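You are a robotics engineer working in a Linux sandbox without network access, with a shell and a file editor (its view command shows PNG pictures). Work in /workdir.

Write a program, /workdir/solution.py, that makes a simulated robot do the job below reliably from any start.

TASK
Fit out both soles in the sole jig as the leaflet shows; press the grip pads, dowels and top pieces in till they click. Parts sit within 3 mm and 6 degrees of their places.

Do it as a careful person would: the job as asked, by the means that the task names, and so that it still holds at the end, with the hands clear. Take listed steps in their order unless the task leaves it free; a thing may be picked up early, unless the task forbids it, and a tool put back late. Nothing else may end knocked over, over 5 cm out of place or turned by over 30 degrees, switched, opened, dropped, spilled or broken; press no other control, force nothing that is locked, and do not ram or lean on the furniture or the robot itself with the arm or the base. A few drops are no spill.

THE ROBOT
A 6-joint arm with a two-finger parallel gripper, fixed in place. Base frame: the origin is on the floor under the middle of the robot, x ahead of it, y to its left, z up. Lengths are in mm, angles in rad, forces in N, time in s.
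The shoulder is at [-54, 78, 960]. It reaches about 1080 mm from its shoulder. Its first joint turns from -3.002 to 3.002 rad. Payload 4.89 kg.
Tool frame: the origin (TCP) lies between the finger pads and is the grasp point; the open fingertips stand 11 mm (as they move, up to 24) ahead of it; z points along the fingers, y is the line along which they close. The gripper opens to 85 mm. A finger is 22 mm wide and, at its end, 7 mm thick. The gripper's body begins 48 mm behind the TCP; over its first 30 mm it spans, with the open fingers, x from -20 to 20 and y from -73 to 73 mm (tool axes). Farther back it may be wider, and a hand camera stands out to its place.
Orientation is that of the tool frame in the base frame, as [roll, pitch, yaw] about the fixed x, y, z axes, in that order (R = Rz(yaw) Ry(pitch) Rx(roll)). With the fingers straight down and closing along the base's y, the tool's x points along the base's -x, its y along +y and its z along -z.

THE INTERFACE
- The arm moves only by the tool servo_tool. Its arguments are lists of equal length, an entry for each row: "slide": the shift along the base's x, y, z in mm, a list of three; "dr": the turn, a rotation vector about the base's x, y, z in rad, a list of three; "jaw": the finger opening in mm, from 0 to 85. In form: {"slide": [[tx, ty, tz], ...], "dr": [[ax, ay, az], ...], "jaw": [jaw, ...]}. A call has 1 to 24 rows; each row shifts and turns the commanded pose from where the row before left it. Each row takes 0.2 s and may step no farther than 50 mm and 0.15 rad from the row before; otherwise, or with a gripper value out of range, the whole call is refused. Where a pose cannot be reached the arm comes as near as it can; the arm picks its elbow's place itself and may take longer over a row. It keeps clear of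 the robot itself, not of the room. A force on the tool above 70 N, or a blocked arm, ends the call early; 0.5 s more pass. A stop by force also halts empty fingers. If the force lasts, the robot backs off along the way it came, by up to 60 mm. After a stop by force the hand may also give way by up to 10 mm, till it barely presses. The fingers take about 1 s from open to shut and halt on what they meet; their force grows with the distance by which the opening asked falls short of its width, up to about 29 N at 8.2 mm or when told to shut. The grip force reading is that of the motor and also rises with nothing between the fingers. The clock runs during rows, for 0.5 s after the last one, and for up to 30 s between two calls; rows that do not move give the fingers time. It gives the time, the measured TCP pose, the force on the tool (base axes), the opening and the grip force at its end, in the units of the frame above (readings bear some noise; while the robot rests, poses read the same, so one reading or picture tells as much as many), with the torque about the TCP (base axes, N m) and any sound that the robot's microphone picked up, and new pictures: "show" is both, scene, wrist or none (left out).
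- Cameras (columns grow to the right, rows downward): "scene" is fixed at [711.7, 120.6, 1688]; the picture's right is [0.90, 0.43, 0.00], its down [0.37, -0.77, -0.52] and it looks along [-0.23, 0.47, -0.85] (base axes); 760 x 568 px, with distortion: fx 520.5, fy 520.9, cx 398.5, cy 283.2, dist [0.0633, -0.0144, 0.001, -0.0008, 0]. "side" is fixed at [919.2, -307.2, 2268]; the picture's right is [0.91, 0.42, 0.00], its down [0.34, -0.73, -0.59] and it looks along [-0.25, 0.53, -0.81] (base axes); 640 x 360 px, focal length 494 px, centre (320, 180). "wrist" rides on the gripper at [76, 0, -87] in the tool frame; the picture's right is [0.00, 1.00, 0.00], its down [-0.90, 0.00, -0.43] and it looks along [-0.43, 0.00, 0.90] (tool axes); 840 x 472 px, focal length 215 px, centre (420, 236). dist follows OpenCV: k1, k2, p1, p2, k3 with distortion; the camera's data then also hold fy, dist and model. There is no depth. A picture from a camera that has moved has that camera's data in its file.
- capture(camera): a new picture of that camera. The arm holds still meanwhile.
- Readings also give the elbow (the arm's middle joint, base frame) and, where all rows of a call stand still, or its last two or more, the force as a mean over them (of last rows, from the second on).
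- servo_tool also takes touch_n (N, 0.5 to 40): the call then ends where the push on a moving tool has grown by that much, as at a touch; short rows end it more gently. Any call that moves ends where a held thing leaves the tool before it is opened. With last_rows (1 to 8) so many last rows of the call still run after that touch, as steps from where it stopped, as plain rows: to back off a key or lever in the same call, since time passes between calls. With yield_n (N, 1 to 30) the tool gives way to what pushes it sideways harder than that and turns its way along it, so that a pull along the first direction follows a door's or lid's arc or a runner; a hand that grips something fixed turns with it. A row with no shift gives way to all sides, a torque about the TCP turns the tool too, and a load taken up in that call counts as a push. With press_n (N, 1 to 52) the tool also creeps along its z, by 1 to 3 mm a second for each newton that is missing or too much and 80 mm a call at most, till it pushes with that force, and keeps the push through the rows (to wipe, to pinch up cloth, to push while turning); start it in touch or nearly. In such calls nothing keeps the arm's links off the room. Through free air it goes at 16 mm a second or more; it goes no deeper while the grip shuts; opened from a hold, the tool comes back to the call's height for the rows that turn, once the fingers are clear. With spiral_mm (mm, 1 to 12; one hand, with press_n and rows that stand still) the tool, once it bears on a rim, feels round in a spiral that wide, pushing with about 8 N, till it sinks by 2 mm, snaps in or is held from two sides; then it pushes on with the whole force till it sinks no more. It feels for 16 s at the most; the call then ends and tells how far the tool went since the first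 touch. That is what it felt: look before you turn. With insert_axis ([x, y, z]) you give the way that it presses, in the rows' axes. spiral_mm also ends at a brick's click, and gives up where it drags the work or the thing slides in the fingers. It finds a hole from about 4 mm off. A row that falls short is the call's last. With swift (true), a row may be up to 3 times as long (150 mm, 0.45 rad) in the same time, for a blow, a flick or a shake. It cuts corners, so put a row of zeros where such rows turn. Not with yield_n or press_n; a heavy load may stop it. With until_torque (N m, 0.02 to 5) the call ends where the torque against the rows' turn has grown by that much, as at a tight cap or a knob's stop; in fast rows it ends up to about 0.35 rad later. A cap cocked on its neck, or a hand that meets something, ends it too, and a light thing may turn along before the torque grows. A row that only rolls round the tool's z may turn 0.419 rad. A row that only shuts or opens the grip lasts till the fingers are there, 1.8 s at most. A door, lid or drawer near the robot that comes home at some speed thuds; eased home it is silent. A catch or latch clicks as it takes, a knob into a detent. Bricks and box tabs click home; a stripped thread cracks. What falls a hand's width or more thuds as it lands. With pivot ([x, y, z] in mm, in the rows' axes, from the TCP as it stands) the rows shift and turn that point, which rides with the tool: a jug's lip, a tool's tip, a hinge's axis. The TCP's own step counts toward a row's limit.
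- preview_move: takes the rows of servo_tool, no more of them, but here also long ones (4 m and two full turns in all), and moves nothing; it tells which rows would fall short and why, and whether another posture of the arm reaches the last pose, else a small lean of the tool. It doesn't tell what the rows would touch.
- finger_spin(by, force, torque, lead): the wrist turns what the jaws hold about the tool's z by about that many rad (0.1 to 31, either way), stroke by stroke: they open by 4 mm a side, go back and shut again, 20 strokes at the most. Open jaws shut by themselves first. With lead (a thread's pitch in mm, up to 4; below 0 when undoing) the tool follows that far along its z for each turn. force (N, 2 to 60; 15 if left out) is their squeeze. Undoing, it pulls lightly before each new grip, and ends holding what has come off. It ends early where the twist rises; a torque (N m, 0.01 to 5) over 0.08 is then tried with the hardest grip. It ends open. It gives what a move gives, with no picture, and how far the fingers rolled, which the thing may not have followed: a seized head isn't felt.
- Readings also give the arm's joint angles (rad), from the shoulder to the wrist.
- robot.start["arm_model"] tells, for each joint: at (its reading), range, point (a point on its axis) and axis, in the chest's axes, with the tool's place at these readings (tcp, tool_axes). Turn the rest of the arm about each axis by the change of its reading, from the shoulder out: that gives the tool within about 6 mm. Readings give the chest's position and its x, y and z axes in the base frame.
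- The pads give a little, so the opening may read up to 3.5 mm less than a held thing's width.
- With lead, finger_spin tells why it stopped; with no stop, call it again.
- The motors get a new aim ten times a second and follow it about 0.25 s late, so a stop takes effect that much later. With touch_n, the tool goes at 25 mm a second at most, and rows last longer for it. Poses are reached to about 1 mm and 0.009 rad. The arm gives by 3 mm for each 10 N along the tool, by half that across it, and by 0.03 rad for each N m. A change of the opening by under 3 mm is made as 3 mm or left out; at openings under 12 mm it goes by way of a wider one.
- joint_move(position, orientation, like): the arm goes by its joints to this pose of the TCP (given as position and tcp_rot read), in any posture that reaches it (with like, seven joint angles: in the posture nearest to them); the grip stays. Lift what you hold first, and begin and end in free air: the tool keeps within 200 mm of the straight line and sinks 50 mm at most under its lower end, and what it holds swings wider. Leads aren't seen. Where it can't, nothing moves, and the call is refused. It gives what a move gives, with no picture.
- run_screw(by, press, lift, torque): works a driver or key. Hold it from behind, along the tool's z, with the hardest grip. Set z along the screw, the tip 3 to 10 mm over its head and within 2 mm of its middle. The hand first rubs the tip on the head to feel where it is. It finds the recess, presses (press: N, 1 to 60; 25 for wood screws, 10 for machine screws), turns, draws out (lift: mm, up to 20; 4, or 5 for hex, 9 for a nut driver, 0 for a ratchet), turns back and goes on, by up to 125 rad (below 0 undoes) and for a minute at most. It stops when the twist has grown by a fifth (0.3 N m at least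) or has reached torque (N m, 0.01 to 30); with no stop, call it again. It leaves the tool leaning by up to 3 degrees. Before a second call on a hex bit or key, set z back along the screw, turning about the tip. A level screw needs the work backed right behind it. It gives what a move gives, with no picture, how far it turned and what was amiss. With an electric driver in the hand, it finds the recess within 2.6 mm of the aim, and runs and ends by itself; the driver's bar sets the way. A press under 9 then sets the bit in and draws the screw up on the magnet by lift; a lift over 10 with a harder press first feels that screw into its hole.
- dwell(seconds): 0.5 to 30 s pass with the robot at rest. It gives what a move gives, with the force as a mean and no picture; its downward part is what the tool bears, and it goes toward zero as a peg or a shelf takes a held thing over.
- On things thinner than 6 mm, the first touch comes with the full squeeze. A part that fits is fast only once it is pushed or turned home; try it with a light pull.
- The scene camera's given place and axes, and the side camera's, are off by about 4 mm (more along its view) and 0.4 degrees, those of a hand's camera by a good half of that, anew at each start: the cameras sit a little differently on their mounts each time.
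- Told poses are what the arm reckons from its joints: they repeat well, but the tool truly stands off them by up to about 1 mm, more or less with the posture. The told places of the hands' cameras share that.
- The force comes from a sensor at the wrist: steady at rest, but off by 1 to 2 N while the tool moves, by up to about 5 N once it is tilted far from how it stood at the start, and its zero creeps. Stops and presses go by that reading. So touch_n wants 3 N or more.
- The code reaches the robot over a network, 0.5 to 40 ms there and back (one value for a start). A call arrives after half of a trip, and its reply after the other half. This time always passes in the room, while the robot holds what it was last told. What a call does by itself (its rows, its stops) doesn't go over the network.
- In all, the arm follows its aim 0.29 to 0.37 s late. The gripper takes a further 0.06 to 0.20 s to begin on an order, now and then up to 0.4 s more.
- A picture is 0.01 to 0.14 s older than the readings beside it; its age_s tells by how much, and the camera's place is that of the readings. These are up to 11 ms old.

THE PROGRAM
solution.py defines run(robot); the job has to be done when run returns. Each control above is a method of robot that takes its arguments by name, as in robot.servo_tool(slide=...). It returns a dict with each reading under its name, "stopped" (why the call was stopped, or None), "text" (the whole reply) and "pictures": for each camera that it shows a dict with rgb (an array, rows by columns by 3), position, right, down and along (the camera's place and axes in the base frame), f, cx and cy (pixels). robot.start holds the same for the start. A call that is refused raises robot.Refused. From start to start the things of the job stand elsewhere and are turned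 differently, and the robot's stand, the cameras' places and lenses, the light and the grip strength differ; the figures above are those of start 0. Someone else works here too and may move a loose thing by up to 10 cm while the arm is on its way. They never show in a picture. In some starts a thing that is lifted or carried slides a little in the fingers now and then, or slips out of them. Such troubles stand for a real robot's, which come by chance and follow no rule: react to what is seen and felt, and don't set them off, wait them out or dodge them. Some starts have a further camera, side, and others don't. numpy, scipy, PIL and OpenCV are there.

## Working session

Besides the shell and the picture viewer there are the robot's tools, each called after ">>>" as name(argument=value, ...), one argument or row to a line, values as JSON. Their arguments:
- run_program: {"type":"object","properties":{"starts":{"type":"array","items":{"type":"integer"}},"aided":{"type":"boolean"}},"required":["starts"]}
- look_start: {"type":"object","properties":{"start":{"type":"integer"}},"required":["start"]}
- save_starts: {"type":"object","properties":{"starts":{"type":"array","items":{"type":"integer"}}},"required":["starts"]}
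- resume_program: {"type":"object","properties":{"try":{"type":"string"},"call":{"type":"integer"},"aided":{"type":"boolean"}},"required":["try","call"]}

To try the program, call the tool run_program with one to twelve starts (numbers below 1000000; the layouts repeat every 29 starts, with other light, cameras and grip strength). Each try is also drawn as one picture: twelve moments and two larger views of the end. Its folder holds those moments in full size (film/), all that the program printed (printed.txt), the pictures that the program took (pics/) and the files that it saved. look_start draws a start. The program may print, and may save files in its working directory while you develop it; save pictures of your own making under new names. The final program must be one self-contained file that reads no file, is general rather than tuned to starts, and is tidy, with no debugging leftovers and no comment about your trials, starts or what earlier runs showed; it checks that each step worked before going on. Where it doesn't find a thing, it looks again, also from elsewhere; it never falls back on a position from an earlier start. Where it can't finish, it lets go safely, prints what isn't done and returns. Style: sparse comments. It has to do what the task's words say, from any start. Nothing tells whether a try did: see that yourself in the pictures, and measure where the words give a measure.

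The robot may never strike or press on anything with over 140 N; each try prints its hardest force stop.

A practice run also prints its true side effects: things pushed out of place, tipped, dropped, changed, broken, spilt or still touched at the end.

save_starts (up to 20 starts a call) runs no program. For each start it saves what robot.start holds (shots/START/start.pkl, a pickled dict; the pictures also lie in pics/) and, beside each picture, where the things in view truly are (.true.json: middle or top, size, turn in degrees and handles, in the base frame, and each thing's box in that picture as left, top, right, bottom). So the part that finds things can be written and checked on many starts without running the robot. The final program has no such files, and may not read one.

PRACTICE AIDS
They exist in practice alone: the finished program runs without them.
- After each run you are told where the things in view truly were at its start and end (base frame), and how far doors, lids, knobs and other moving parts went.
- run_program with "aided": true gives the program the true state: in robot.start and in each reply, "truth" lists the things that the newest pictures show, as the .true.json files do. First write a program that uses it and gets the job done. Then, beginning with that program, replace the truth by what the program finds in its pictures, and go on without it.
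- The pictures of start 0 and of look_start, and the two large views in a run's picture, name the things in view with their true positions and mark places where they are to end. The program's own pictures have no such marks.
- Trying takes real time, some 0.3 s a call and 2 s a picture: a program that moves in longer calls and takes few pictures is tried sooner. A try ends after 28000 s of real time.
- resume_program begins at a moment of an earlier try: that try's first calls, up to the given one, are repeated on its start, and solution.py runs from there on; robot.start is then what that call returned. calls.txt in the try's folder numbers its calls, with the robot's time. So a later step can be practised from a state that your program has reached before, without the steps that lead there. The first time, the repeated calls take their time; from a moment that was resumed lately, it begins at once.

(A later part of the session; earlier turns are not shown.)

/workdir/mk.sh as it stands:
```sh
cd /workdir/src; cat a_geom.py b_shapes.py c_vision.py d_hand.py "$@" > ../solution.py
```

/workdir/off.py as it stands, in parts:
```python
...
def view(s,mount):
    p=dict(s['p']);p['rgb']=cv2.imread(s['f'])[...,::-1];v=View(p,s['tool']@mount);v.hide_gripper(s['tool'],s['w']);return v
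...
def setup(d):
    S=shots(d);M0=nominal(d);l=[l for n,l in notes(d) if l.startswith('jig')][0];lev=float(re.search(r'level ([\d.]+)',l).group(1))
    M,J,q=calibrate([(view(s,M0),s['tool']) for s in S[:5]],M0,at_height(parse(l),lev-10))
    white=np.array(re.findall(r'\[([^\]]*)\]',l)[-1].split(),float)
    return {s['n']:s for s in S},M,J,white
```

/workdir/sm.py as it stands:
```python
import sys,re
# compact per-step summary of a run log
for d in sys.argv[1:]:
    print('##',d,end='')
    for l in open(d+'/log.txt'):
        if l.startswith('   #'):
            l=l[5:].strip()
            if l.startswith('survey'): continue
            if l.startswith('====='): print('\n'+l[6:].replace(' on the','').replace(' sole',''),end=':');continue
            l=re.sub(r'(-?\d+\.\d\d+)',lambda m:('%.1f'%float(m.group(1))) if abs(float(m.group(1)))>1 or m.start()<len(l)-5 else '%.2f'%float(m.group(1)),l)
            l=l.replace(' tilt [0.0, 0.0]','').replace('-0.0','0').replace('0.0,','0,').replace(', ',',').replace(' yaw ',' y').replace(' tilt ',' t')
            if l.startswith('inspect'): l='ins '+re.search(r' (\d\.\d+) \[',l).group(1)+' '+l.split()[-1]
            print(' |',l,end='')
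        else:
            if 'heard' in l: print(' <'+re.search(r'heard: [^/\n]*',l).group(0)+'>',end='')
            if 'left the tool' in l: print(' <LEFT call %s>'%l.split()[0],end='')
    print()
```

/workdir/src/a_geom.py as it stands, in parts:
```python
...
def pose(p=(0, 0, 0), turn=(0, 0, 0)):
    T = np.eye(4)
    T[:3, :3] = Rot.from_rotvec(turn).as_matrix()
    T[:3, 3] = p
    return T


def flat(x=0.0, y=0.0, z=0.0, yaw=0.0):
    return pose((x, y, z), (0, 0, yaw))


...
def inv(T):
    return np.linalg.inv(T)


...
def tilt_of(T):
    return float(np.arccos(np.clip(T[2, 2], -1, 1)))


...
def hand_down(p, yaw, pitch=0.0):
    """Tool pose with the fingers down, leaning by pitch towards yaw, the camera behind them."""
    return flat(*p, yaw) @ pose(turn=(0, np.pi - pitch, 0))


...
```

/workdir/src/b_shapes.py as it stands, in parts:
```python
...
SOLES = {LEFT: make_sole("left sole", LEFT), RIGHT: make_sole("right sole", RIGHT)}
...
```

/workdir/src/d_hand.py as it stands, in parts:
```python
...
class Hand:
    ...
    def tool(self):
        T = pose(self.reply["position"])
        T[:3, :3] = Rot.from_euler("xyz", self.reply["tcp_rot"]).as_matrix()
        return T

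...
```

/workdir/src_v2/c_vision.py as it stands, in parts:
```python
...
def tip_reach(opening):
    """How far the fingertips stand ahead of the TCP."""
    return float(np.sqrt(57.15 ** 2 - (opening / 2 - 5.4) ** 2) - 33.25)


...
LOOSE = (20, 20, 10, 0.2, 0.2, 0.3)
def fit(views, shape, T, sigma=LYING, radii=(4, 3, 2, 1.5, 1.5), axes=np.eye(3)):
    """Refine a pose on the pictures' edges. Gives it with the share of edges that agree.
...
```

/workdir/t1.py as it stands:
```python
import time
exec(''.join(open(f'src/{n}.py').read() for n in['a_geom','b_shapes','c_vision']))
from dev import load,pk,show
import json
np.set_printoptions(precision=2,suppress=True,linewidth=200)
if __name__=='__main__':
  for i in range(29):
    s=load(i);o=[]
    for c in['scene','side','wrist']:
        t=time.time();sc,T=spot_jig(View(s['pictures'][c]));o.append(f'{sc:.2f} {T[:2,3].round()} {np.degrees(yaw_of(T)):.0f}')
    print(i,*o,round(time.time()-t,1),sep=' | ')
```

```bash
cd /workdir; sed -n 381,730p src/e_job.py; cat src/log.py h1.py fk.py
```

```text
        for (x, turn), flip, offset, pitch in itertools.product(
                step.grips, (0, np.pi), (0,) if step.is_dowel else (0, 7, -7, 14, -14),
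                (0, 0.1, 0.2, 0.3, 0.4, 0.5, 0.6, -0.2, -0.4)):
            cost = abs(pitch) * (1 if step.is_sole else 4) + abs(offset) / 12 + turn / 2
            tool, width = grip_pose(step.shape, T, turn + flip, x * np.cos(flip) + offset, step.depth, pitch)
            yield Grasp(TO_FIT, cost, tool, width, step.depth, min(0.55 * step.depth, 4.5), T)

    def flip_grasps(self, step, T):
        """Ways to take a part from low down at its side, so that the hand can tip it over."""
        for (x, turn), flip in itertools.product(step.grips, (0, np.pi)):
            tool, width = grip_pose(step.shape, T, turn + flip, x * np.cos(flip) - 7, step.depth, FLIP_FROM)
            yield Grasp(TO_FLIP, turn / 2, tool, width, step.depth, 0.8 * step.depth, T)

    def rough_grasps(self, step, T):
        """Ways to take a part that lies awkwardly, only to move it into the open."""
        shape, frame = (LYING_DOWEL, lying_frame(T, 1)) if lies_down(step, T) else (step.shape, T)
        depth = 7.4 if shape is LYING_DOWEL else step.depth
        for turn, offset in itertools.product(ALL_ROUND, (0, 5, -5, 10, -10)):
            tool, width = grip_pose(shape, frame, turn, offset, depth, 0)
            if 6 < width < 81:
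                cost = 3 + abs(offset) / 8 + 2 * abs(np.sin(2 * turn))
                yield Grasp(TO_MOVE, cost, tool, width, depth, min(0.7 * depth, 5), T)

    def plan_grasp(self, step, T, failed):
        """The best grasp that the arm reaches and that leaves room for the fingers."""
        hand = self.hand
        floor = self.level - 32 if step.is_sole else apply(T, step.shape.corners())[:, 2].min()
        first_choice = self.flip_grasps if face_down(step, T) else self.direct_grasps
        if T[2, 2] < 0 and not lies_down(step, T):
            T = step.shape.turned_over(T)
        relief = Relief(T[:3, 3], floor, self.obstacles(T[:3, 3]))
        plans = []
        for grasp in itertools.chain(first_choice(step, T), self.rough_grasps(step, T)):
            if grasp.purpose == TO_MOVE and any(plan.cost < 3 or plan.purpose == TO_FLIP for plan in plans):
                break
            tools = [grasp.tool]
            if grasp.purpose == TO_FIT:
                hold = inv(grasp.tool) @ grasp.part
                tools.append(self.seat_for(step, hold) @ inv(hold))
            turns = [abs(hand.wrist_turn(t)) for t in tools]
            if max(turns) > 2.85 or min(hand.spare_reach(shifted(t, UP * 35)) for t in tools) < 3:
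                continue
            cost = grasp.cost + 0.1 * sum(turns) + 2 * (1 + grasp.tool[2, 2])
            cost += 0.1 * np.sin(heading(grasp.tool) - yaw_of(self.jig))
            cost += 1.5 * sum(np.allclose(grasp.tool[:3, :3], t[:3, :3], atol=0.2) for t in failed)
            for margin, price in ((16, 0), (7, 0.4)):
                margin = min(margin, 85 - grasp.width)
                rise = max(0.0, 0.6 - relief.clearance(apply(grasp.tool, gripper_points(grasp.width, margin))))
                if grasp.depth - rise >= grasp.least:
                    plans.append(grasp._replace(cost=cost + price + 3 * rise / grasp.depth,
                                                tool=shifted(grasp.tool, UP * rise), margin=margin))
        if not plans:
            raise Trouble("there is no room for the fingers")
        self.robot.note('plan', *[(round(p.cost, 2), desc(inv(p.part) @ p.tool), p.width, p.margin, p.purpose) for p in [min(plans, key=lambda plan: plan.cost)]]) if min(p.cost for p in plans) > .3 else 0  #dbg
        return min(plans, key=lambda plan: plan.cost)

    def pick(self, step, T, laid_out, failed):
        """Take the part. Gives its pose in the tool frame."""
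        hand = self.hand
        plan = self.plan_grasp(step, T, failed)
        grasp, width, upside_down, T = plan.tool, plan.width, face_down(step, T), plan.part
        tips = apply(grasp, (0, 0, tip_reach(width)))[2]
        way = UP - grasp[:3, 1] * grasp[2, 1]
        way *= (tips - max(self.tallest(), T[2, 3]) - 6 - 11 * abs(grasp[2, 0])) / way[2]
        hand.jaw = width + plan.margin
        hand.travel(shifted(grasp, -way), self.cruise)
        if laid_out:
            seen, share = fit([self.look()], RACKED_DOWEL if step.is_dowel else step.shape, T,
                              SLIDE if step.is_dowel else LYING)
            self.robot.note('pregrasp', desc(inv(T) @ seen), share)  #dbg
            if share < 0.55 or np.linalg.norm(seen[:3, 3] - T[:3, 3]) > 2.5:
                self.leads, self.stands = {}, []
                raise Trouble("it has been moved")
        failed.append(grasp)
        hand.line_up(shifted(grasp, -way))
        way = way + UP * (grasp[2, 3] - hand.tool[2, 3] - way[2])
        if hand.push(way, 5, 5) and hand.tool[2, 3] > grasp[2, 3] + 1.5:
            raise Trouble("the fingers met something")
        hand.rest(1)
        held = hand.grip(0)
        least = step.width - 2.5 if plan.purpose == TO_MOVE else width
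        if not (least - 2.5 - 5.5 * step.is_rubber < held < width + 2.5 and hand.loaded):
            raise Trouble("the grip missed")
        if plan.purpose == TO_FLIP:
            raise Awkward("it lies face down", np.pi / 2, FLIP_TO)
        if plan.purpose == TO_MOVE:
            turn = FLIP_TURN if upside_down else -np.pi / 2 * (step.is_dowel and held > 18)
            raise Awkward("it has to be laid in the open first", turn)
        self.robot.note('hold', (inv(grasp) @ hand.tool)[:3, 3])  #dbg
        return inv(hand.tool) @ T

    # ------------------------------------------------------------ fitting

    def still_held(self, width):
        if abs(self.hand.opening - width) > 5.5:
            raise Trouble("it slipped out")

    def sight(self, step, hold):
        """Measure how the part sits in the fingers."""
        hand = self.hand
        view, expected = self.look(), hand.tool @ hold
        axis = int(abs(hold[1, 1]) > 0.7)
        shape = HELD_DOWEL if step.is_dowel else step.shape
        if step.is_rubber:
            shape = shape.squeezed(axis, hand.opening)
        slides = [(shape, shifted(expected, hand.tool[:3, 0] * d)) for d in (0, 3, -3, 6, -6)]
        axes = hold[:3, :3].T
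        T, share = best_fit([view], slides, SLIDE if step.is_dowel else LYING, (4, 3, 2, 1.5, 1.5), axes)
        if step.is_dowel:
            slid = fit([view], shape, T, (20, 20, 0, 0, 0.2, 0), axes=axes)
        else:
            tips = hand.tool @ flat(z=tip_reach(hand.opening) - 2)
            turned = [tips @ pose((d, 0, 0), (0, a, 0)) @ inv(tips) @ expected
                      for a in (0, 0.12, -0.12, 0.25, -0.25, 0.45, -0.45, 0.7, -0.7) for d in (0, 8, -8)]
            slid = best_fit([view], [(shape, guess) for guess in [T] + turned], LOOSE)
        self.robot.note('held', desc(inv(expected) @ T), share)  #dbg
        self.robot.note('loose', desc(inv(expected) @ slid[0]), slid[1])  #dbg
        if slid[1] > share + 0.08:
            T, share = slid
        if step.is_dowel:
            return inv(hand.tool) @ T if share > 0.65 else hold
        if share < 0.45 or tilt_of(inv(expected) @ T) > 0.25:
            raise Awkward("it lies askew in the fingers")
        return inv(hand.tool) @ T

    def gap(self, step, hold):
        """How far the held part is above its seat."""
        self.robot.note('err', desc(inv(self.seat_for(step, hold)) @ self.hand.tool @ hold))  #dbg
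        return (self.hand.tool @ hold)[2, 3] - self.seat(step)[2, 3]

    def bring(self, step, hold, width):
        """Carry the part to just over its seat. Gives its pose in the tool frame."""
        hand = self.hand
        carry = max(self.tallest() + step.height, self.level + step.entry) + (25 if step.is_sole else 8)
        hover = at_height(self.seat_for(step, hold), carry) @ inv(hold)
        lowest = apply(hand.tool @ hold, step.shape.corners())[:, 2].min()
        swing = 25 * (hover[2, :3] @ hand.tool[2, :3] < 0.98)
        aside = -self.jig[:3, 1] * step.side * NEST_Y * step.is_dowel  # a dowel doesn't show against its sole
        hand.travel(shifted(hover, aside), max(hover[2, 3], hand.tool[2, 3] + self.tallest() + 8 - lowest) + swing)
        self.still_held(width)
        hold = self.sight(step, hold)
        start = shifted(self.seat_for(step, hold), UP * (step.rim + 3)) @ inv(hold)
        hand.go(*[shifted(start, UP * (carry - self.level - step.entry - 3))] * step.is_dowel, start)
        hand.line_up(start, apply(hold, (0, 0, -step.height)))
        self.still_held(width)
        self.gap(step, hold)  #dbg
        return hold

    def insert(self, step, hold, laid_out):
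        """Set the held part on its seat, press it in if it clicks, and let go."""
        hand = self.hand
        width, clicks = hand.opening, hand.clicks

        def settled():
            hand.rest(1)
            self.still_held(width)
            return self.gap(step, hold)

        for trial in range(4):
            hold = self.bring(step, hold, width)
            hand.push(-UP * (step.rim + 8), 5)
            gap = touched = settled()
            if trial > 1 and gap > step.rim - 1.5:
                hand.rest(24, press_n=12, spiral_mm=5, insert_axis=[0, 0, -1])
                gap = settled()
            if step.clicks and hand.clicks <= clicks and (step.is_dowel or gap < step.entered):
                hand.push(-UP * 18, 26)
                gap = settled()
            elif trial and gap > step.entered:
                hand.push(-UP * (gap + 4), 10)
                gap = settled()
            if step.is_dowel and not laid_out and hand.clicks <= clicks and gap < 1.5:
                hand.go(shifted(hand.tool, UP * 15))
                raise Awkward("it does not click this way round", -step.side * np.pi / 2, -SLANT)
            if hand.clicks > clicks or gap < step.entered:
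                break
            if step.is_dowel:
                ray = (hand.tool @ hold)[:3, 3] - (hand.tool @ self.mount)[:3, 3]
                hold = inv(hand.tool) @ shifted(hand.tool @ hold, ray * (step.rim - touched) / ray[2])
        self.let_go(width + 14)

    def let_go(self, jaw):
        hand = self.hand
        if hand.force[2] > 3:
            hand.send([np.r_[UP * hand.force[2] / 2.2, 0, 0, 0]])
        hand.grip(jaw)
        hand.go(shifted(hand.tool, -hand.tool[:3, 2] * 25), settle=0)

    def press(self, step, force):
        """Press on the part with the fingertips."""
        hand = self.hand
        hand.jaw = 0 if step.is_dowel else 20
        seat = self.seat(step) @ flat(-30 * step.is_sole)
        above = step.rim + 5
        start = seat @ hand_down((0, 0, tip_reach(hand.jaw) + above), 0)
        hand.travel(start, self.cruise)
        hand.line_up(start)
        felt = hand.push(-UP * (above + 4), 4)
        if felt:
            hand.push(-UP * force / 1.6, force)
        self.robot.note('pressed', hand.tool[2, 3] - tip_reach(hand.jaw) - seat[2, 3])  #dbg
        hand.send([np.r_[UP * 25, 0, 0, 0]])
        if not felt:
            raise Trouble("it was not felt on its seat")

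    def plugged(self, step, view):
        """Whether a dowel's hole, seen from above, no longer looks dark."""
        hole = at_height(self.seat(step), self.level)
        inner, outer = (np.median(view.sample(view.project(apply(hole, np.c_[circle(0, 0, r), np.zeros(20)]))[None]))
                        for r in (2, 9))
        self.robot.note('plugged', inner / outer)  #dbg
        return inner > 0.8 * outer

    def track_sole(self, side, view):
        """Follow a sole that may have crept in its nest."""
        bare = view.without(self.fitted(lambda s: not s.is_sole))
        sole, share = fit([bare], SOLES[side], self.soles[side], LYING, (3, 2, 1.5))
        self.robot.note('sole', desc(inv(self.soles[side]) @ sole), share)  #dbg
        if share > 0.7:
            self.soles[side] = sole
        return share > 0.7

    def check(self, step):
        """How far the part stands above its seat; None if it is not seen there."""
        view = self.look_down(apply(self.seat(step), (-55 * step.is_sole, 0, 0)))
        if step.clicks:
            self.track_sole(step.side, view.without([(step.shape, self.seat(step))]))
        if step.is_dowel:
            return 0.0 if self.plugged(step, view) else None
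        T, share = fit([view], step.shape, self.seat(step), LEVEL)
        off = inv(self.seat(step)) @ T
        score = self.match(view, step.shape, T, 2, 1, [0])[0][0]
        self.robot.note('check', score, desc(off), share)  #dbg
        if share < 0.55 or score < 0.3 or self.shows_underside(step, [view], T):
            return None
        if np.hypot(*off[:2, 3]) > 2.2 or abs(yaw_of(off)) > 0.08 or off[2, 3] < -3.5:
            return None
        if step.is_sole:
            self.soles[step.side] = at_height(T, self.level)
        return off[2, 3]

    def finish(self, step, clicks):
        """Make sure that a part that has been let go on its seat is home."""
        hand = self.hand
        proud = self.check(step)
        if proud is None:
            raise Trouble("it is not on its seat")
        if step.clicks:
            for force in (32, 40):
                if hand.clicks <= clicks:
                    self.press(step, force)
            if hand.clicks <= clicks:
                raise Trouble("it did not click")
        elif proud > 2:
            self.press(step, 10)
            proud = self.check(step)
            if proud is None or proud > 2:
                raise Trouble("it does not lie flat")

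    def on_seat(self, step, T):
        off = inv(self.seat(step)) @ T
        turn = 0 if step.is_dowel else np.sin(yaw_of(off)) if step.shape is PAD else yaw_of(off)
        return np.hypot(*off[:2, 3]) < 1.5 and abs(turn) < 0.05 and tilt_of(off) < 0.12 and off[2, 3] < step.rim - 1.5

    def carry_aside(self, turn, pitch):
        """Bring the held part over the bench before the jig."""
        y = 35 * (pitch == FLIP_TO)  # a part that is tipped over falls towards the hand
        self.hand.travel(self.jig @ hand_down((-184, y, 65), turn, pitch), self.tallest() + 65)

    def put_down(self):
        """Lower whatever is in the fingers till it rests, let go and draw back."""
        hand = self.hand
        if hand.loaded:
            hand.push(-UP * (hand.tool[2, 3] - self.level + 20), 4, 3.4)
        self.let_go(hand.opening + 8 if hand.jaw == 0 else hand.jaw)

    def fit_part(self, step):
        hand = self.hand
        lost_at, failed, clicks = None, [], hand.clicks
        settled = False
        for _ in range(10):
            try:
                T, laid_out = self.locate(step, lost_at)
                if not laid_out:
                    lost_at = T[:3, 3]
                settled = not laid_out and self.on_seat(step, T) and not settled
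                if not settled:
                    self.insert(step, self.pick(step, T, laid_out, failed), laid_out)
                self.finish(step, clicks)
                return
            except Trouble as trouble:
                print(f"{step.name}: {trouble}; trying again")
                self.robot.note('TROUBLE', str(trouble))  #dbg
                with contextlib.suppress(Trouble):
                    if isinstance(trouble, Awkward) and not step.is_sole:
                        self.carry_aside(trouble.turn, trouble.pitch)
                with contextlib.suppress(Trouble):
                    self.put_down()
                if isinstance(trouble, Awkward) and trouble.pitch == -SLANT:  # next, the dowel's other end
                    failed = [hand.tool] * 4
                if failed:
                    lost_at = apply(hand.tool, (0, 0, 45))
        raise GiveUp("it would not go in")

    def square_up(self, step):
        """See that a finished sole still sits true in its nest, and shift it back if not."""
        hand, nest = self.hand, self.nest(step.side)
        for _ in range(4):
            seen = self.track_sole(step.side, self.look_down(apply(nest, (-40, 0, 0))))
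            off = inv(nest) @ self.soles[step.side]
            self.robot.note('final', desc(off))  #dbg
            if seen and np.hypot(*off[:2, 3]) < 1.8 and abs(yaw_of(off)) < 0.02:
                return
            if seen:
                with contextlib.suppress(Trouble):
                    goal = shifted(nest, UP) @ inv(self.pick(step, self.soles[step.side], False, []))
                    hand.go(shifted(hand.tool, UP), goal)
                    hand.line_up(goal)
                self.put_down()
        raise GiveUp(f"the {step.name} does not sit true in the jig")

    def work(self):
        self.set_up()
        while self.todo:
            self.robot.note('=====', self.todo[0].name); self.robot.step(self)  #dbg
            self.fit_part(self.todo[0])
            self.done.append(self.todo.pop(0))
        for step in self.done[:2]:
            self.square_up(step)

    def withdraw(self):
        hand = self.hand
        if hand.loaded:
            self.put_down()
        hand.go(hand.within_reach(at_height(hand.tool, max(hand.tool[2, 3], self.cruise + 120))))


def run(robot):
    robot = Logged(robot)  #dbg
    job = Job(robot)
    try:
        job.work()
    except (GiveUp, Trouble, robot.Refused) as reason:
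        print(f"Stopped: {reason}. Not done: {'; '.join(step.name for step in job.todo) or 'the last check'}")
    finally:  #dbg
        robot.save()  #dbg
    with contextlib.suppress(Trouble, robot.Refused):
        job.withdraw()
import pickle,time as _t
DROP={}
class Logged:
    def __init__(s,robot):
        s._r=robot;s.start=robot.start;s.Refused=robot.Refused;s.rec=[];s.f=open('log.txt','w');s.n=0;s.armed=False;s.want=False;s.lost=False
        s.rng=np.random.default_rng(int(abs(robot.start['pictures']['wrist']['rgb'].astype(int).sum()))+DROP.get('seed',0))
    def __getattr__(s,name):
        def call(**k):
            if name=='servo_tool' and s.armed:
                s.armed=False;n=len(k['slide']);lo,hi=DROP.get('span',(0,1.15));i=min(int(2+s.rng.uniform(lo,hi)*(n-2)),n,21);w=s.job.hand.opening
                z=[[0,0,0]]*3;k=dict(k,slide=(k['slide']+z)[:i+3],dr=(k['dr']+z)[:i+3],jaw=[0.]*i+[min(85,w+12)]*3)
                s.note('INJECT',i,n);call(**k);o=dict(call(slide=z,dr=z,jaw=[0.]*3,show='none'));o['stopped']='injected';s.lost=True;return o
            o=getattr(s._r,name)(**k);s.n+=1
            r={a:b for a,b in o.items() if a!='pictures'}
            r['pictures']={c:{a:b for a,b in p.items() if a!='rgb'} for c,p in o.get('pictures',{}).items()}
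            s.rec.append((name,k,r))
            if name=='capture':
                s.f.write(f"{s.n} capture {k}\n");s.truth=o.get('truth')
            else:
                std=('time_s','position','tcp_rot','ft_force','ft_torque','gripper_width','grasp_force','joint','elbow','chest')
                extra=[l for l in o['text'].split('\n') if not l.startswith(std)]
                d=np.sum(k['slide'],0).round(1).tolist() if 'slide' in k else ''
                opt={a:b for a,b in k.items() if a not in('slide','dr','jaw','show')}
                s.f.write(f"{s.n} t{o.get('time_s')} {len(k.get('slide',[]))}r {d} j{k.get('jaw',[''])[-1]} {opt or ''} -> {o.get('position')} F{o.get('ft_force')} w{o.get('gripper_width')} g{o.get('grasp_force')} {' / '.join(extra)}\n")
            s.f.flush();return o
        return call
    def step(s,job):
        s.job=job;nm=job.todo[0].shape.name;s.lost=False
        s.want=s.rng.random()<max([0]+[p for k,p in DROP.items() if k in nm])
        s.invert=any(k in job.todo[0].name for k in DROP.get('flip',[]))
        if 'loc' not in s.__dict__:
            s.loc=job.locate
            def loc(step,lost):
                T,l=s.loc(step,lost)
                return (step.shape.turned_over(T),False) if s.invert else (T,l)
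            job.locate=loc
        if DROP.get('stop','?') in nm: raise GiveUp('practice ends here')
    truth=None
    def note(s,*a):
        if a[0] in('plugged','examine') and s.truth:
            st=s.job.todo[0];P=s.job.seat(st)[:3,3] if a[0]=='plugged' else a[3];c=[t for t in s.truth if st.shape.name.split()[0] in t['name']]
            if c:
                t=min(c,key=lambda t:np.linalg.norm(np.array(t['centre'])-P))
                if np.linalg.norm(np.array(t['centre'])-P)<50: a=a+('TRUE',apply(inv(s.job.jig),t['centre']).round().tolist(),'tilt',t.get('tilt'))
        if a[0]=='TROUBLE' and 'face down' in a[1]: s.invert=False
        if a[0]==DROP.get('at','hold') and s.want: s.armed=True;s.want=False
        s.f.write('   # '+' '.join(str(np.round(x,2)) if isinstance(x,(float,np.ndarray)) else str(x) for x in a)+'\n');s.f.flush()
    def save(s): pickle.dump((s.rec,{a:b for a,b in s.start.items() if a!='pictures'}),open('rec.pkl','wb'))
def desc(T): return f'{T[:3,3].round(2).tolist()} yaw {np.degrees(yaw_of(T)):.2f} tilt {np.degrees(T[:3,2][:2]).round(2).tolist()}'
np.set_printoptions(precision=2,suppress=True,linewidth=200)
from q import *
import itertools
S,M,J,w=setup('runs/026_start23');v=view(S[42],M);tool=S[42]['tool']
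hold=inv(flat(-30)@hand_down((0,0,11*np.sin(.5)-16),0,.5)@flat(z=-tip_reach(53)));E=tool@hold
tips=tool@flat(z=tip_reach(54)-2);sh=SOLES[-1]
res=[]
for a in np.arange(-.16,.17,.04):
  for d in (0,4,-4,8,-8):
    G=tips@pose((d,0,0),(0,a,0))@inv(tips)@E
    T,s=fit([v],sh,G,LOOSE if 0 else (20,20,10,.2,.2,.3),(8,6,4,3,2,1.5,1.5));res.append((s,round(a,2),d,desc(inv(E)@T),T))
res.sort(key=lambda r:-r[0])
for r in res[:14]: print(round(r[0],2),*r[1:4])
T=res[0][4];im=np.clip(v.image*1.2,0,255).astype(np.uint8).copy()
show(over(v,sh,T@flat(-45),k=3,half=130) if 0 else over(v,sh,T,k=3,half=190)[:700,150:1000])
import sys,os;os.system('sh mk.sh log.py e_job.py')
from q import *
import solution as so
class R:
    def note(s,*a): print('  #',*[np.round(x,2) if isinstance(x,(float,np.ndarray)) else x for x in a])
def fake(d,ndone,start=None):
    S,M,J,w=setup(d);j=so.Job.__new__(so.Job);j.robot=R();j.mount=M;j.jig=J;j.level=J[2,3]+10;j.white=w
    st=so.leaflet();j.done,j.todo=st[:ndone],st[ndone:];j.soles={s:j.nest(s) for s in (1,-1)};j.leads={};j.stands=[]
    i=int(d.split('start')[-1]);r=R();r.start=pk(d+'/rec.pkl')[1];j.hand=so.Hand(r)
    def feed(ns):
        it=iter(ns)
        def ld(*a,**k):
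            s=S[next(it)];p=dict(s['p']);p['rgb']=cv2.imread(s['f'])[...,::-1];v=so.View(p,s['tool']@M);v.hide_gripper(s['tool'],s['w']);return v
        j.look_down=ld
    return j,feed,S
```

```bash
cd /workdir; cat q.py off.py | head -80; sh lg.sh 026_start23 2>/dev/null | head -5; cat lg.sh sm2.sh; grep -n -E "held|loose|TROUBLE|plan|=====" runs/026_start23/log.txt | head -30
```

```text
from off import *
import sys
def crop(S,M,n,P,half=60,k=4):
    v=view(S[n],M);c=v.project(np.array([P]))[0].round().astype(int)-half
    im=cv2.warpAffine(v.image,np.array([[k,0,-k*c[0]],[0,k,-k*c[1]]],float),(2*half*k,2*half*k),flags=cv2.INTER_CUBIC)
    im=np.clip(im*1.3,0,255).astype(np.uint8).copy();cv2.putText(im,str(n),(5,20),0,.6,(255,255,0),2);return im
def held(d,ns,half=60,k=3,z=25):
    S,M,J,w=setup(d)
    return np.hstack([crop(S,M,n,apply(S[n]['tool'],(0,0,z)),half,k) for n in ns])
if __name__=='__main__':
    a=held('runs/014_start5',[146,154,172],40,5);b=held('runs/014_start9',[202,207],100,3)
    show(np.vstack([a,b]))
from t1 import *
import glob
def desc(T): return f'{T[:3,3].round(2).tolist()} yaw {np.degrees(yaw_of(T)):.2f} tilt {np.degrees(T[:3,2][:2]).round(2).tolist()}'
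def toolof(r):
    T=pose(r['position']);T[:3,:3]=Rot.from_euler('xyz',r['tcp_rot']).as_matrix();return T
def shots(d):
    rec,start=pk(d+'/rec.pkl')[:2];files=sorted(glob.glob(d+'/pics/*_wrist.png'),key=lambda f:int(f.split('/')[-1].split('_')[0]))
    caps=[];last=start
    for n,(name,k,r) in enumerate(rec,1):
        if name=='capture':
            if k['camera']=='wrist': caps.append((n,r['pictures']['wrist'],last))
        else: last=r
    files=files[len(files)-len(caps):];out=[]
    for f,(n,p,r) in zip(files,caps):
        out.append(dict(n=n,f=f,p=p,tool=toolof(r),w=r['gripper_width']))
    return out
def view(s,mount):
    p=dict(s['p']);p['rgb']=cv2.imread(s['f'])[...,::-1];v=View(p,s['tool']@mount);v.hide_gripper(s['tool'],s['w']);return v
def nominal(d):
    i=int(d.split('start')[-1]);s=load(i%29);return inv(toolof(s))@View(s['pictures']['wrist']).camera
def over(v,shape,T,r=1.5,k=6,half=30,walls=True):
    c=v.project(apply(T,(0,0,-shape.thick/2))[None])[0].round().astype(int)-half
    im=cv2.warpAffine(v.image*(.6+.4*v.clear[...,None]),np.array([[k,0,-k*c[0]],[0,k,-k*c[1]]],float),(2*half*k,2*half*k),flags=cv2.INTER_CUBIC)
    im=np.clip(im*1.3,0,255).astype(np.uint8).copy()
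    P,uv,n,_=match_edges(v,shape,T,r,walls)
    for a in v.project(apply(T,shape.contour(v,T,r,walls)[0])): cv2.circle(im,tuple(((a-c)*k).round().astype(int).tolist()),1,(0,255,0),-1)
    for a in uv: cv2.circle(im,tuple(((a-c)*k).round().astype(int).tolist()),1,(255,0,255),-1)
    return im
import re
def notes(d):
    out=[];n=0
    for l in open(d+'/log.txt'):
        if l.startswith('   #'): out.append((n,l[5:].strip()))
        else: n=int(l.split()[0])
    return out
def parse(l):
    m=re.search(r'\[([-\d.]+), ([-\d.]+), ([-\d.]+)\] yaw ([-\d.]+)',l);x,y,z,a=map(float,m.groups());return flat(x,y,z,np.radians(a))
def setup(d):
    S=shots(d);M0=nominal(d);l=[l for n,l in notes(d) if l.startswith('jig')][0];lev=float(re.search(r'level ([\d.]+)',l).group(1))
    M,J,q=calibrate([(view(s,M0),s['tool']) for s in S[:5]],M0,at_height(parse(l),lev-10))
    white=np.array(re.findall(r'\[([^\]]*)\]',l)[-1].split(),float)
    return {s['n']:s for s in S},M,J,white
d=${1:-$(ls -d runs/* | tail -1)}
grep -v capture $d/log.txt | sed -e 's/F\[[^]]*\] \(w[0-9.]* g[0-9.-]*\) mean force: /\1 M/' -e 's/; the commanded pose now lies.*got//' -e 's/the force on the tool changed by as much as was asked/touch/' -e "s/{'touch_n': /T/"
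python3 sm.py "$@" | sed -e 's/| ins[^|]*| pregrasp[^|]*//g' -e 's/| jig.*//' -e 's/np.float64//g' -e 's/| hold [^|<]*//g' -e 's/,(0\.[01],\[[^]]*\])//g' -e 's/\(| examine\) [a-z ]* \[[^]]*\] \[[^]]*\] \[[^]]*\]/\1/g' -e 's/\(| err \[[^]]*\]\)[^|<]*/\1 /g' -e 's/| sole [^|]*//g' -e 's/  */ /g' -e 's/\.0\b//g' -e 's/TROUBLE/!!/g' -e 's/ t\[0,0\]//g'
15:   # ===== left sole
32:   # held [0.13, -0.03, 0.0] yaw -0.07 tilt [0.0, -0.0] 0.99
33:   # loose [0.14, -0.1, -0.41] yaw -0.11 tilt [0.18, -0.1] 0.99
44:   # ===== right sole
48:   # plan (np.float64(0.82), '[-39.52, -0.04, 6.7] yaw 180.00 tilt [27.47, -0.0]', 53, 16, 'fit')
60:   # held [2.18, 0.88, 1.2] yaw 0.17 tilt [0.0, 0.1] 0.19
61:   # loose [-10.02, -3.31, -9.49] yaw -3.24 tilt [23.44, 0.29] 0.57
62:   # TROUBLE it lies askew in the fingers
72:   # ===== grip pad on the left sole
84:   # plan (np.float64(3.02), '[-0.0, -0.0, 7.24] yaw 90.00 tilt [0.0, -0.0]', 80, 5, 'move')
89:   # TROUBLE it has to be laid in the open first
109:   # plan (np.float64(3.09), '[-0.0, 0.0, 15.43] yaw -180.00 tilt [0.0, -0.0]', 50, 16, 'move')
114:   # TROUBLE it has to be laid in the open first
134:   # plan (np.float64(1.39), '[11.48, 0.0, 13.67] yaw -180.00 tilt [-51.82, 0.0]', 50, 16, 'flip')
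136:   # TROUBLE the arm fell short
155:   # plan (np.float64(2.88), '[11.48, 0.0, 13.67] yaw -180.00 tilt [-51.82, -0.0]', 50, 16, 'flip')
157:   # TROUBLE the arm fell short
176:   # plan (np.float64(4.4), '[11.48, 0.0, 13.67] yaw -180.00 tilt [-51.82, -0.0]', 50, 16, 'flip')
178:   # TROUBLE the arm fell short
197:   # plan (np.float64(5.86), '[11.48, -0.0, 13.67] yaw 180.00 tilt [-51.82, 0.0]', 50, 16, 'flip')
199:   # TROUBLE the arm fell short
218:   # plan (np.float64(7.39), '[11.48, 0.0, 13.67] yaw -180.00 tilt [-51.82, -0.0]', 50, 16, 'flip')
220:   # TROUBLE the arm fell short
239:   # plan (np.float64(8.89), '[11.48, 0.0, 13.67] yaw -180.00 tilt [-51.82, -0.0]', 50, 16, 'flip')
241:   # TROUBLE the arm fell short
260:   # plan (np.float64(10.38), '[11.48, 0.0, 13.67] yaw 180.00 tilt [-51.82, 0.0]', 50, 16, 'flip')
262:   # TROUBLE the arm fell short
281:   # plan (np.float64(11.89), '[11.48, 0.0, 13.67] yaw -180.00 tilt [-51.82, -0.0]', 50, 16, 'flip')
283:   # TROUBLE the arm fell short
```

```bash
cd /workdir; sh mk.sh log.py e_job.py; cat > h2.py <<'E'
from q import *
S,M,J,w=setup('runs/026_start23');v=view(S[42],M);tool=S[42]['tool']
hold=inv(flat(-30)@hand_down((0,0,11*np.sin(.5)-16),0,.5)@flat(z=-tip_reach(53)));E=tool@hold
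tips=tool@flat(z=tip_reach(S[42]['w'])-2);sh=SOLES[-1]
import time
for a in (0,.06,-.06,.12,-.12,.25,-.25,.45,-.45,.7,-.7):
  row=[]
  for d in (0,4,-4,8,-8):
    G=tips@pose((d,0,0),(0,a,0))@inv(tips)@E
    t=time.time();T,s=fit([v],sh,G,LOOSE,(8,6,4,3,2,1.5,1.5));row.append(f'{s:.2f}/{np.degrees(tilt_of(inv(E)@T)):4.1f}')
  print(a,*row,round(time.time()-t,3))
E
python3 h2.py; sed -n 44,72p runs/026_start23/log.txt | cut -c1-200; cat t1.py | head -20
```

```text
0 0.33/ 2.1 0.21/ 6.3 0.38/ 2.0 0.45/ 3.5 0.20/ 2.4 0.013
0.06 0.90/ 4.1 0.90/ 4.1 0.47/ 4.4 0.45/ 3.7 0.24/12.3 0.015
-0.06 0.23/ 5.4 0.22/ 8.5 0.30/ 3.5 0.17/10.8 0.32/ 5.8 0.013
0.12 0.91/ 4.1 0.91/ 4.1 0.45/ 4.5 0.28/ 7.0 0.32/ 7.6 0.014
-0.12 0.22/ 4.0 0.20/10.9 0.25/ 4.4 0.27/15.1 0.30/ 6.0 0.013
0.25 0.25/15.9 0.27/16.6 0.26/14.8 0.35/14.4 0.27/15.4 0.013
-0.25 0.14/17.0 0.24/13.8 0.16/ 9.6 0.25/12.5 0.23/16.2 0.015
0.45 0.36/24.1 0.49/23.7 0.52/25.9 0.51/23.1 0.42/25.9 0.017
-0.45 0.23/29.6 0.27/29.6 0.17/40.6 0.14/34.6 0.10/39.2 0.014
0.7 0.14/43.6 0.15/43.8 0.21/44.6 0.17/37.2 0.18/42.6 0.013
-0.7 0.17/43.8 0.14/38.6 0.19/44.2 0.15/34.9 0.24/64.7 0.019
   # ===== right sole
32 t51.1 9r [-278.3, 112.3, -0.0] j69.0  -> [134.8, 905.3, 850.5] F[0.7, -0.6, 0.1] w67.6 g0.1 mean force: [-0.07, -0.52, 0.5]
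33 capture {'camera': 'wrist'}
   # inspect right sole 0.57 [137.16, 990.29, 772.39] yaw 30.88 tilt [0.0, 0.0] 0.94
   # plan (np.float64(0.82), '[-39.52, -0.04, 6.7] yaw 180.00 tilt [27.47, -0.0]', 53, 16, 'fit')
34 t53.5 8r [-31.5, 64.7, -44.4] j69.0  -> [103.5, 970.6, 806.6] F[0.6, -1.5, 2.2] w67.6 g0.0 mean force: [0.61, -1.07, 1.88]
35 capture {'camera': 'wrist'}
   # pregrasp [-0.18, -0.19, 0.0] yaw -0.10 tilt [0.0, 0.0] 0.97
36 t54.5 2r [-0.2, -0.5, -0.4] j69.0  -> [103.7, 969.3, 805.5] F[0.7, -1.2, 2.2] w67.6 g0.1 
37 t55.5 2r [-0.3, 0.5, 0.5] j69.0  -> [103.4, 970.4, 806.4] F[0.6, -1.4, 2.1] w67.6 g0.1 
38 t57.3 6r [0.0, 0.0, -27.3] j69.0 {'touch_n': 5} -> [102.5, 970.0, 778.7] F[0.7, -1.3, 2.5] w67.6 g0.1 
39 t58.1 1r [0.0, 0.0, 0.0] j69.0  -> [102.5, 970.0, 778.6] F[0.6, -1.2, 2.6] w67.6 g0.0 mean force: [0.59, -1.25, 2.42]
40 t60.3 2r [0.0, 0.0, 0.0] j0.0  -> [102.5, 969.9, 778.9] F[0.9, -1.3, 1.8] w54.0 g32.3 mean force: [0.51, -1.46, 2.48]
   # hold [ 0.7   0.34 -0.17]
41 t63.7 14r [358.4, -311.2, 40.0] j0.0  -> [461.5, 659.3, 818.1] F[0.2, -0.9, 0.1] w54.0 g32.5 mean force: [0.42, -1.41, 0.16]
42 capture {'camera': 'wrist'}
   # held [2.18, 0.88, 1.2] yaw 0.17 tilt [0.0, 0.1] 0.19
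   # loose [-10.02, -3.31, -9.49] yaw -3.24 tilt [23.44, 0.29] 0.57
   # TROUBLE it lies askew in the fingers
43 t67.7 20r [0.0, 0.0, -65.7] j0.0 {'touch_n': 4} -> [461.6, 658.9, 778.9] F[0.2, -1.8, 2.9] w54.0 g31.8 stopped in row 14: the force on the tool changed by as much as was asked; the commanded pose n
44 t68.9 2r [0.0, 0.0, 0.0] j62.0  -> [461.7, 659.0, 778.8] F[0.5, -1.7, 1.8] w62.0 g0.1 mean force: [0.56, -1.61, 1.84]
45 t69.7 1r [-8.6, -8.5, 21.9] j62.0  -> [452.6, 650.2, 800.9] F[0.6, -1.0, 1.1] w62.0 g0.0 
46 t71.9 8r [52.9, 51.6, 49.5] j62.0  -> [505.7, 701.8, 850.3] F[-0.3, -0.6, 0.0] w62.0 g0.2 mean force: [-0.41, -0.65, 0.15]
47 capture {'camera': 'wrist'}
   # check 0.86 [0.31, 0.04, -0.3] yaw -0.12 tilt [0.0, 0.0] 0.98
48 t73.1 3r [-0.2, 0.0, 0.1] j62.0  -> [505.7, 701.8, 850.3] F[-0.4, -0.6, 0.0] w62.0 g0.1 mean force: [-0.29, -0.63, -0.01]
49 capture {'camera': 'wrist'}
   # check 0.85 [0.54, 0.04, -0.34] yaw -0.12 tilt [0.0, 0.0] 0.97
   # ===== grip pad on the left sole
import time
exec(''.join(open(f'src/{n}.py').read() for n in['a_geom','b_shapes','c_vision']))
from dev import load,pk,show
import json
np.set_printoptions(precision=2,suppress=True,linewidth=200)
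if __name__=='__main__':
  for i in range(29):
    s=load(i);o=[]
    for c in['scene','side','wrist']:
        t=time.time();sc,T=spot_jig(View(s['pictures'][c]));o.append(f'{sc:.2f} {T[:2,3].round()} {np.degrees(yaw_of(T)):.0f}')
    print(i,*o,round(time.time()-t,1),sep=' | ')
```

```bash
cd /workdir; grep -n -A28 "def sight" runs/026_start23/solution.py | sed -n 10,24p; sed -i 's/;E=tool@hold/;E=tool@inv(pose((.7,.34,-.17)))@hold/' h2.py; python3 h2.py
```

```text
1175-        axes = hold[:3, :3].T
1176-        T, share = best_fit([view], slides, SLIDE if step.is_dowel else LYING, (4, 3, 2, 1.5, 1.5), axes)
1177-        if step.is_dowel:
1178-            slid = fit([view], shape, T, (20, 20, 0, 0, 0.2, 0), axes=axes)
1179-        else:
1180-            tips = hand.tool @ flat(z=tip_reach(hand.opening) - 2)
1181-            turned = [tips @ pose((d, 0, 0), (0, a, 0)) @ inv(tips) @ expected
1182-                      for a in (0, 0.12, -0.12, 0.25, -0.25, 0.45, -0.45, 0.7, -0.7) for d in (0, 8, -8)]
1183-            slid = best_fit([view], [(shape, guess) for guess in [T] + turned], LOOSE)
1184-        self.robot.note('held', desc(inv(expected) @ T), share)  #dbg
1185-        self.robot.note('loose', desc(inv(expected) @ slid[0]), slid[1])  #dbg
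1186-        if slid[1] > share + 0.08:
1187-            T, share = slid
1188-        if step.is_dowel:
1189-            return inv(hand.tool) @ T if share > 0.65 else hold
0 0.36/ 2.1 0.22/ 6.0 0.36/ 2.1 0.45/ 3.6 0.21/ 0.7 0.013
0.06 0.91/ 4.1 0.91/ 4.1 0.49/ 4.4 0.45/ 3.7 0.25/13.5 0.014
-0.06 0.22/ 5.8 0.24/ 1.7 0.32/ 5.8 0.22/12.1 0.29/ 2.6 0.012
0.12 0.47/ 4.4 0.90/ 4.1 0.33/ 6.1 0.27/ 7.0 0.33/ 7.5 0.014
-0.12 0.23/ 5.6 0.16/10.8 0.24/ 2.8 0.20/13.9 0.29/ 2.6 0.012
0.25 0.28/16.1 0.27/16.3 0.29/14.5 0.36/14.4 0.27/15.6 0.013
-0.25 0.16/15.5 0.15/18.3 0.15/24.1 0.24/13.8 0.25/ 4.4 0.012
0.45 0.54/24.2 0.43/23.5 0.46/25.7 0.51/22.9 0.41/25.6 0.012
-0.45 0.22/29.1 0.22/28.1 0.16/39.6 0.12/33.3 0.11/35.6 0.009
0.7 0.17/42.0 0.14/40.9 0.16/43.6 0.14/40.5 0.14/42.1 0.01
-0.7 0.18/41.0 0.10/33.9 0.16/50.6 0.11/49.9 0.26/60.2 0.009
```

```bash
cd /workdir; cat > h3.py <<'E'
import glob,collections,numpy as np
D=collections.defaultdict(list)
for d in sorted(glob.glob('runs/0*')):
    if int(d[5:8])<14: continue
    try: L=open(d+'/log.txt').read().split('\n')
    except: continue
    nm=None;h=None
    for l in L:
        if '# =====' in l: nm=l.split('=====')[1].split(' on the')[0].strip().replace('left ','').replace('right ','')
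        if '# held' in l: h=float(l.split()[-1])
        if '# loose' in l and h is not None: D[nm].append((max(h,float(l.split()[-1])),d[5:]));h=None
for k,v in D.items():
    v.sort();print(k,len(v),[f'{a:.2f}:{b}' for a,b in v[:7]],np.median([a for a,_ in v]))
E
python3 h3.py
```

```text
sole 61 ['0.19:015_start10', '0.26:015_start10', '0.57:026_start23', '0.88:020_start12', '0.90:014_start10', '0.91:023_start19', '0.92:021_start13'] 0.99
grip pad 58 ['0.75:023_start18', '0.84:024_start22', '0.90:023_start19', '0.91:015_start5', '0.93:014_start5', '0.93:018_start7', '0.93:020_start12'] 0.98
dark lift 28 ['0.87:023_start19', '0.90:014_start7', '0.91:014_start9', '0.91:022_start16', '0.91:024_start22', '0.92:014_start10', '0.92:014_start7'] 0.94
pale lift 29 ['0.85:023_start19', '0.85:023_start19', '0.91:014_start10', '0.91:021_start16', '0.92:014_start8', '0.93:014_start10', '0.93:014_start7'] 0.96
tan lift 46 ['0.86:023_start19', '0.90:014_start8', '0.93:023_start19', '0.93:023_start20', '0.93:024_start22', '0.94:021_start15', '0.94:021_start16'] 0.96
top piece 27 ['0.86:025_start22', '0.87:023_start19', '0.87:023_start21', '0.87:023_start21', '0.89:014_start9', '0.89:022_start14', '0.89:024_start22'] 0.93
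dowel 72 ['0.00:018_start7', '0.61:018_start11', '0.61:020_start12', '0.73:018_start7', '0.75:018_start11', '0.77:020_start11', '0.79:018_start7'] 1.0
```

```bash
cd /workdir; cat src/x4.py; ls runs | tail -8; head -c 2500 runs/027_start*/printed.txt | head -40
```

```text
def run(robot):
    hand=Hand(robot)
    s,jig=spot_jig(View(robot.start['pictures']['scene']));jig=at_height(jig,762)
    if np.cos(yaw_of(jig)-.785)<0: jig=jig@flat(yaw=np.pi)
    hand.jaw=66;hand.travel(jig@hand_down((-184,0,90),0),900)
    def ok(h,p,z):
        rows=[];last=hand.tool
        for g in (jig@hand_down((-184,0,60),h*.5),jig@hand_down((-184,0,60),h),jig@hand_down((-184,0,60),h,p),jig@hand_down((-184,0,z),h,p)):
            rows.append(np.r_[g[:3,3]-last[:3,3],Rot.from_matrix(g[:3,:3]@last[:3,:3].T).as_rotvec()]);last=g
        rows=np.array(rows);r=robot.preview_move(slide=rows[:,:3].tolist(),dr=rows[:,3:].tolist(),jaw=[66.]*4)
        t=r['text'];open('pv.txt','a').write(f'{h:.2f} {p} '+t[:300].replace('\n',' / ')+'\n')
        return 'B' if 'body' in t else 'J' if 'joint' in t and 'its end' in t else 'x' if 'short by' in t else '.'
    for p in (-1.0,-1.13,-1.25,.8,1.0): print(p,' '.join(f'{h}{ok(np.radians(h),p,-5 if p<0 else 12)}' for h in (-135,-120,-105,-90,-60,60,90,105,120,135)))
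023_start19
023_start20
023_start21
024_start22
025_start22
026_start23
027_start20
027_start23
==> runs/027_start20/printed.txt <==
-1.0 -135. -120. -105. -90. -60. 60. 90. 105. 120. 135.
-1.13 -135. -120. -105. -90. -60. 60. 90. 105. 120. 135B
-1.25 -135. -120. -105. -90. -60. 60. 90. 105. 120. 135B
0.8 -135. -120. -105. -90. -60. 60. 90. 105. 120. 135.
1.0 -135. -120. -105. -90. -60. 60. 90. 105. 120. 135.

==> runs/027_start23/printed.txt <==
-1.0 -135. -120. -105. -90. -60. 60. 90. 105. 120. 135.
-1.13 -135. -120. -105. -90. -60. 60. 90. 105. 120B 135.
-1.25 -135. -120. -105. -90. -60. 60. 90. 105. 120B 135B
0.8 -135. -120. -105. -90. -60. 60. 90. 105. 120. 135.
1.0 -135. -120. -105. -90. -60. 60. 90. 105. 120. 135.
```

```bash
cd /workdir; ls runs/027_start23; sort -k3 runs/027_start23/pv.txt | cut -c1-420 | awk 'NR<=2 || /body/' | head -6; grep -h -A3 "preview" runs/027_start23/calls.txt | head -5
```

```text
calls.txt
film
film.png
pics
printed.txt
pv.txt
solution.py
-1.05 -1.0 every row is in reach
-1.05 -1.13 every row is in reach
2.09 -1.13 would fall short: row 3, 4 (row 3: the arm would meet the robot's body; short by 0.0 mm and 0.052 rad; no clear posture reaches the last pose from here; it does with the tool turned by [0.105, -0.035, 0.244] rad about the base axes)
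2.36 -1.25 would fall short: row 3, 4 (row 3: the arm would meet the robot's body; short by 0.0 mm and 0.105 rad; no clear posture reaches the last pose from here; it does with the tool turned by [0.087, 0.0, 0.244] rad about the base axes)
2.09 -1.25 would fall short: row 3, 4 (row 3: the arm would meet the robot's body; short by 0.0 mm and 0.175 rad; no clear posture reaches the last pose from here; it does with the tool turned by [-0.105, -0.157, -0.175] rad about the base axes)
2 4.2 s preview_move
3 4.2 s preview_move
4 4.2 s preview_move
5 4.2 s preview_move
6 4.2 s preview_move
```

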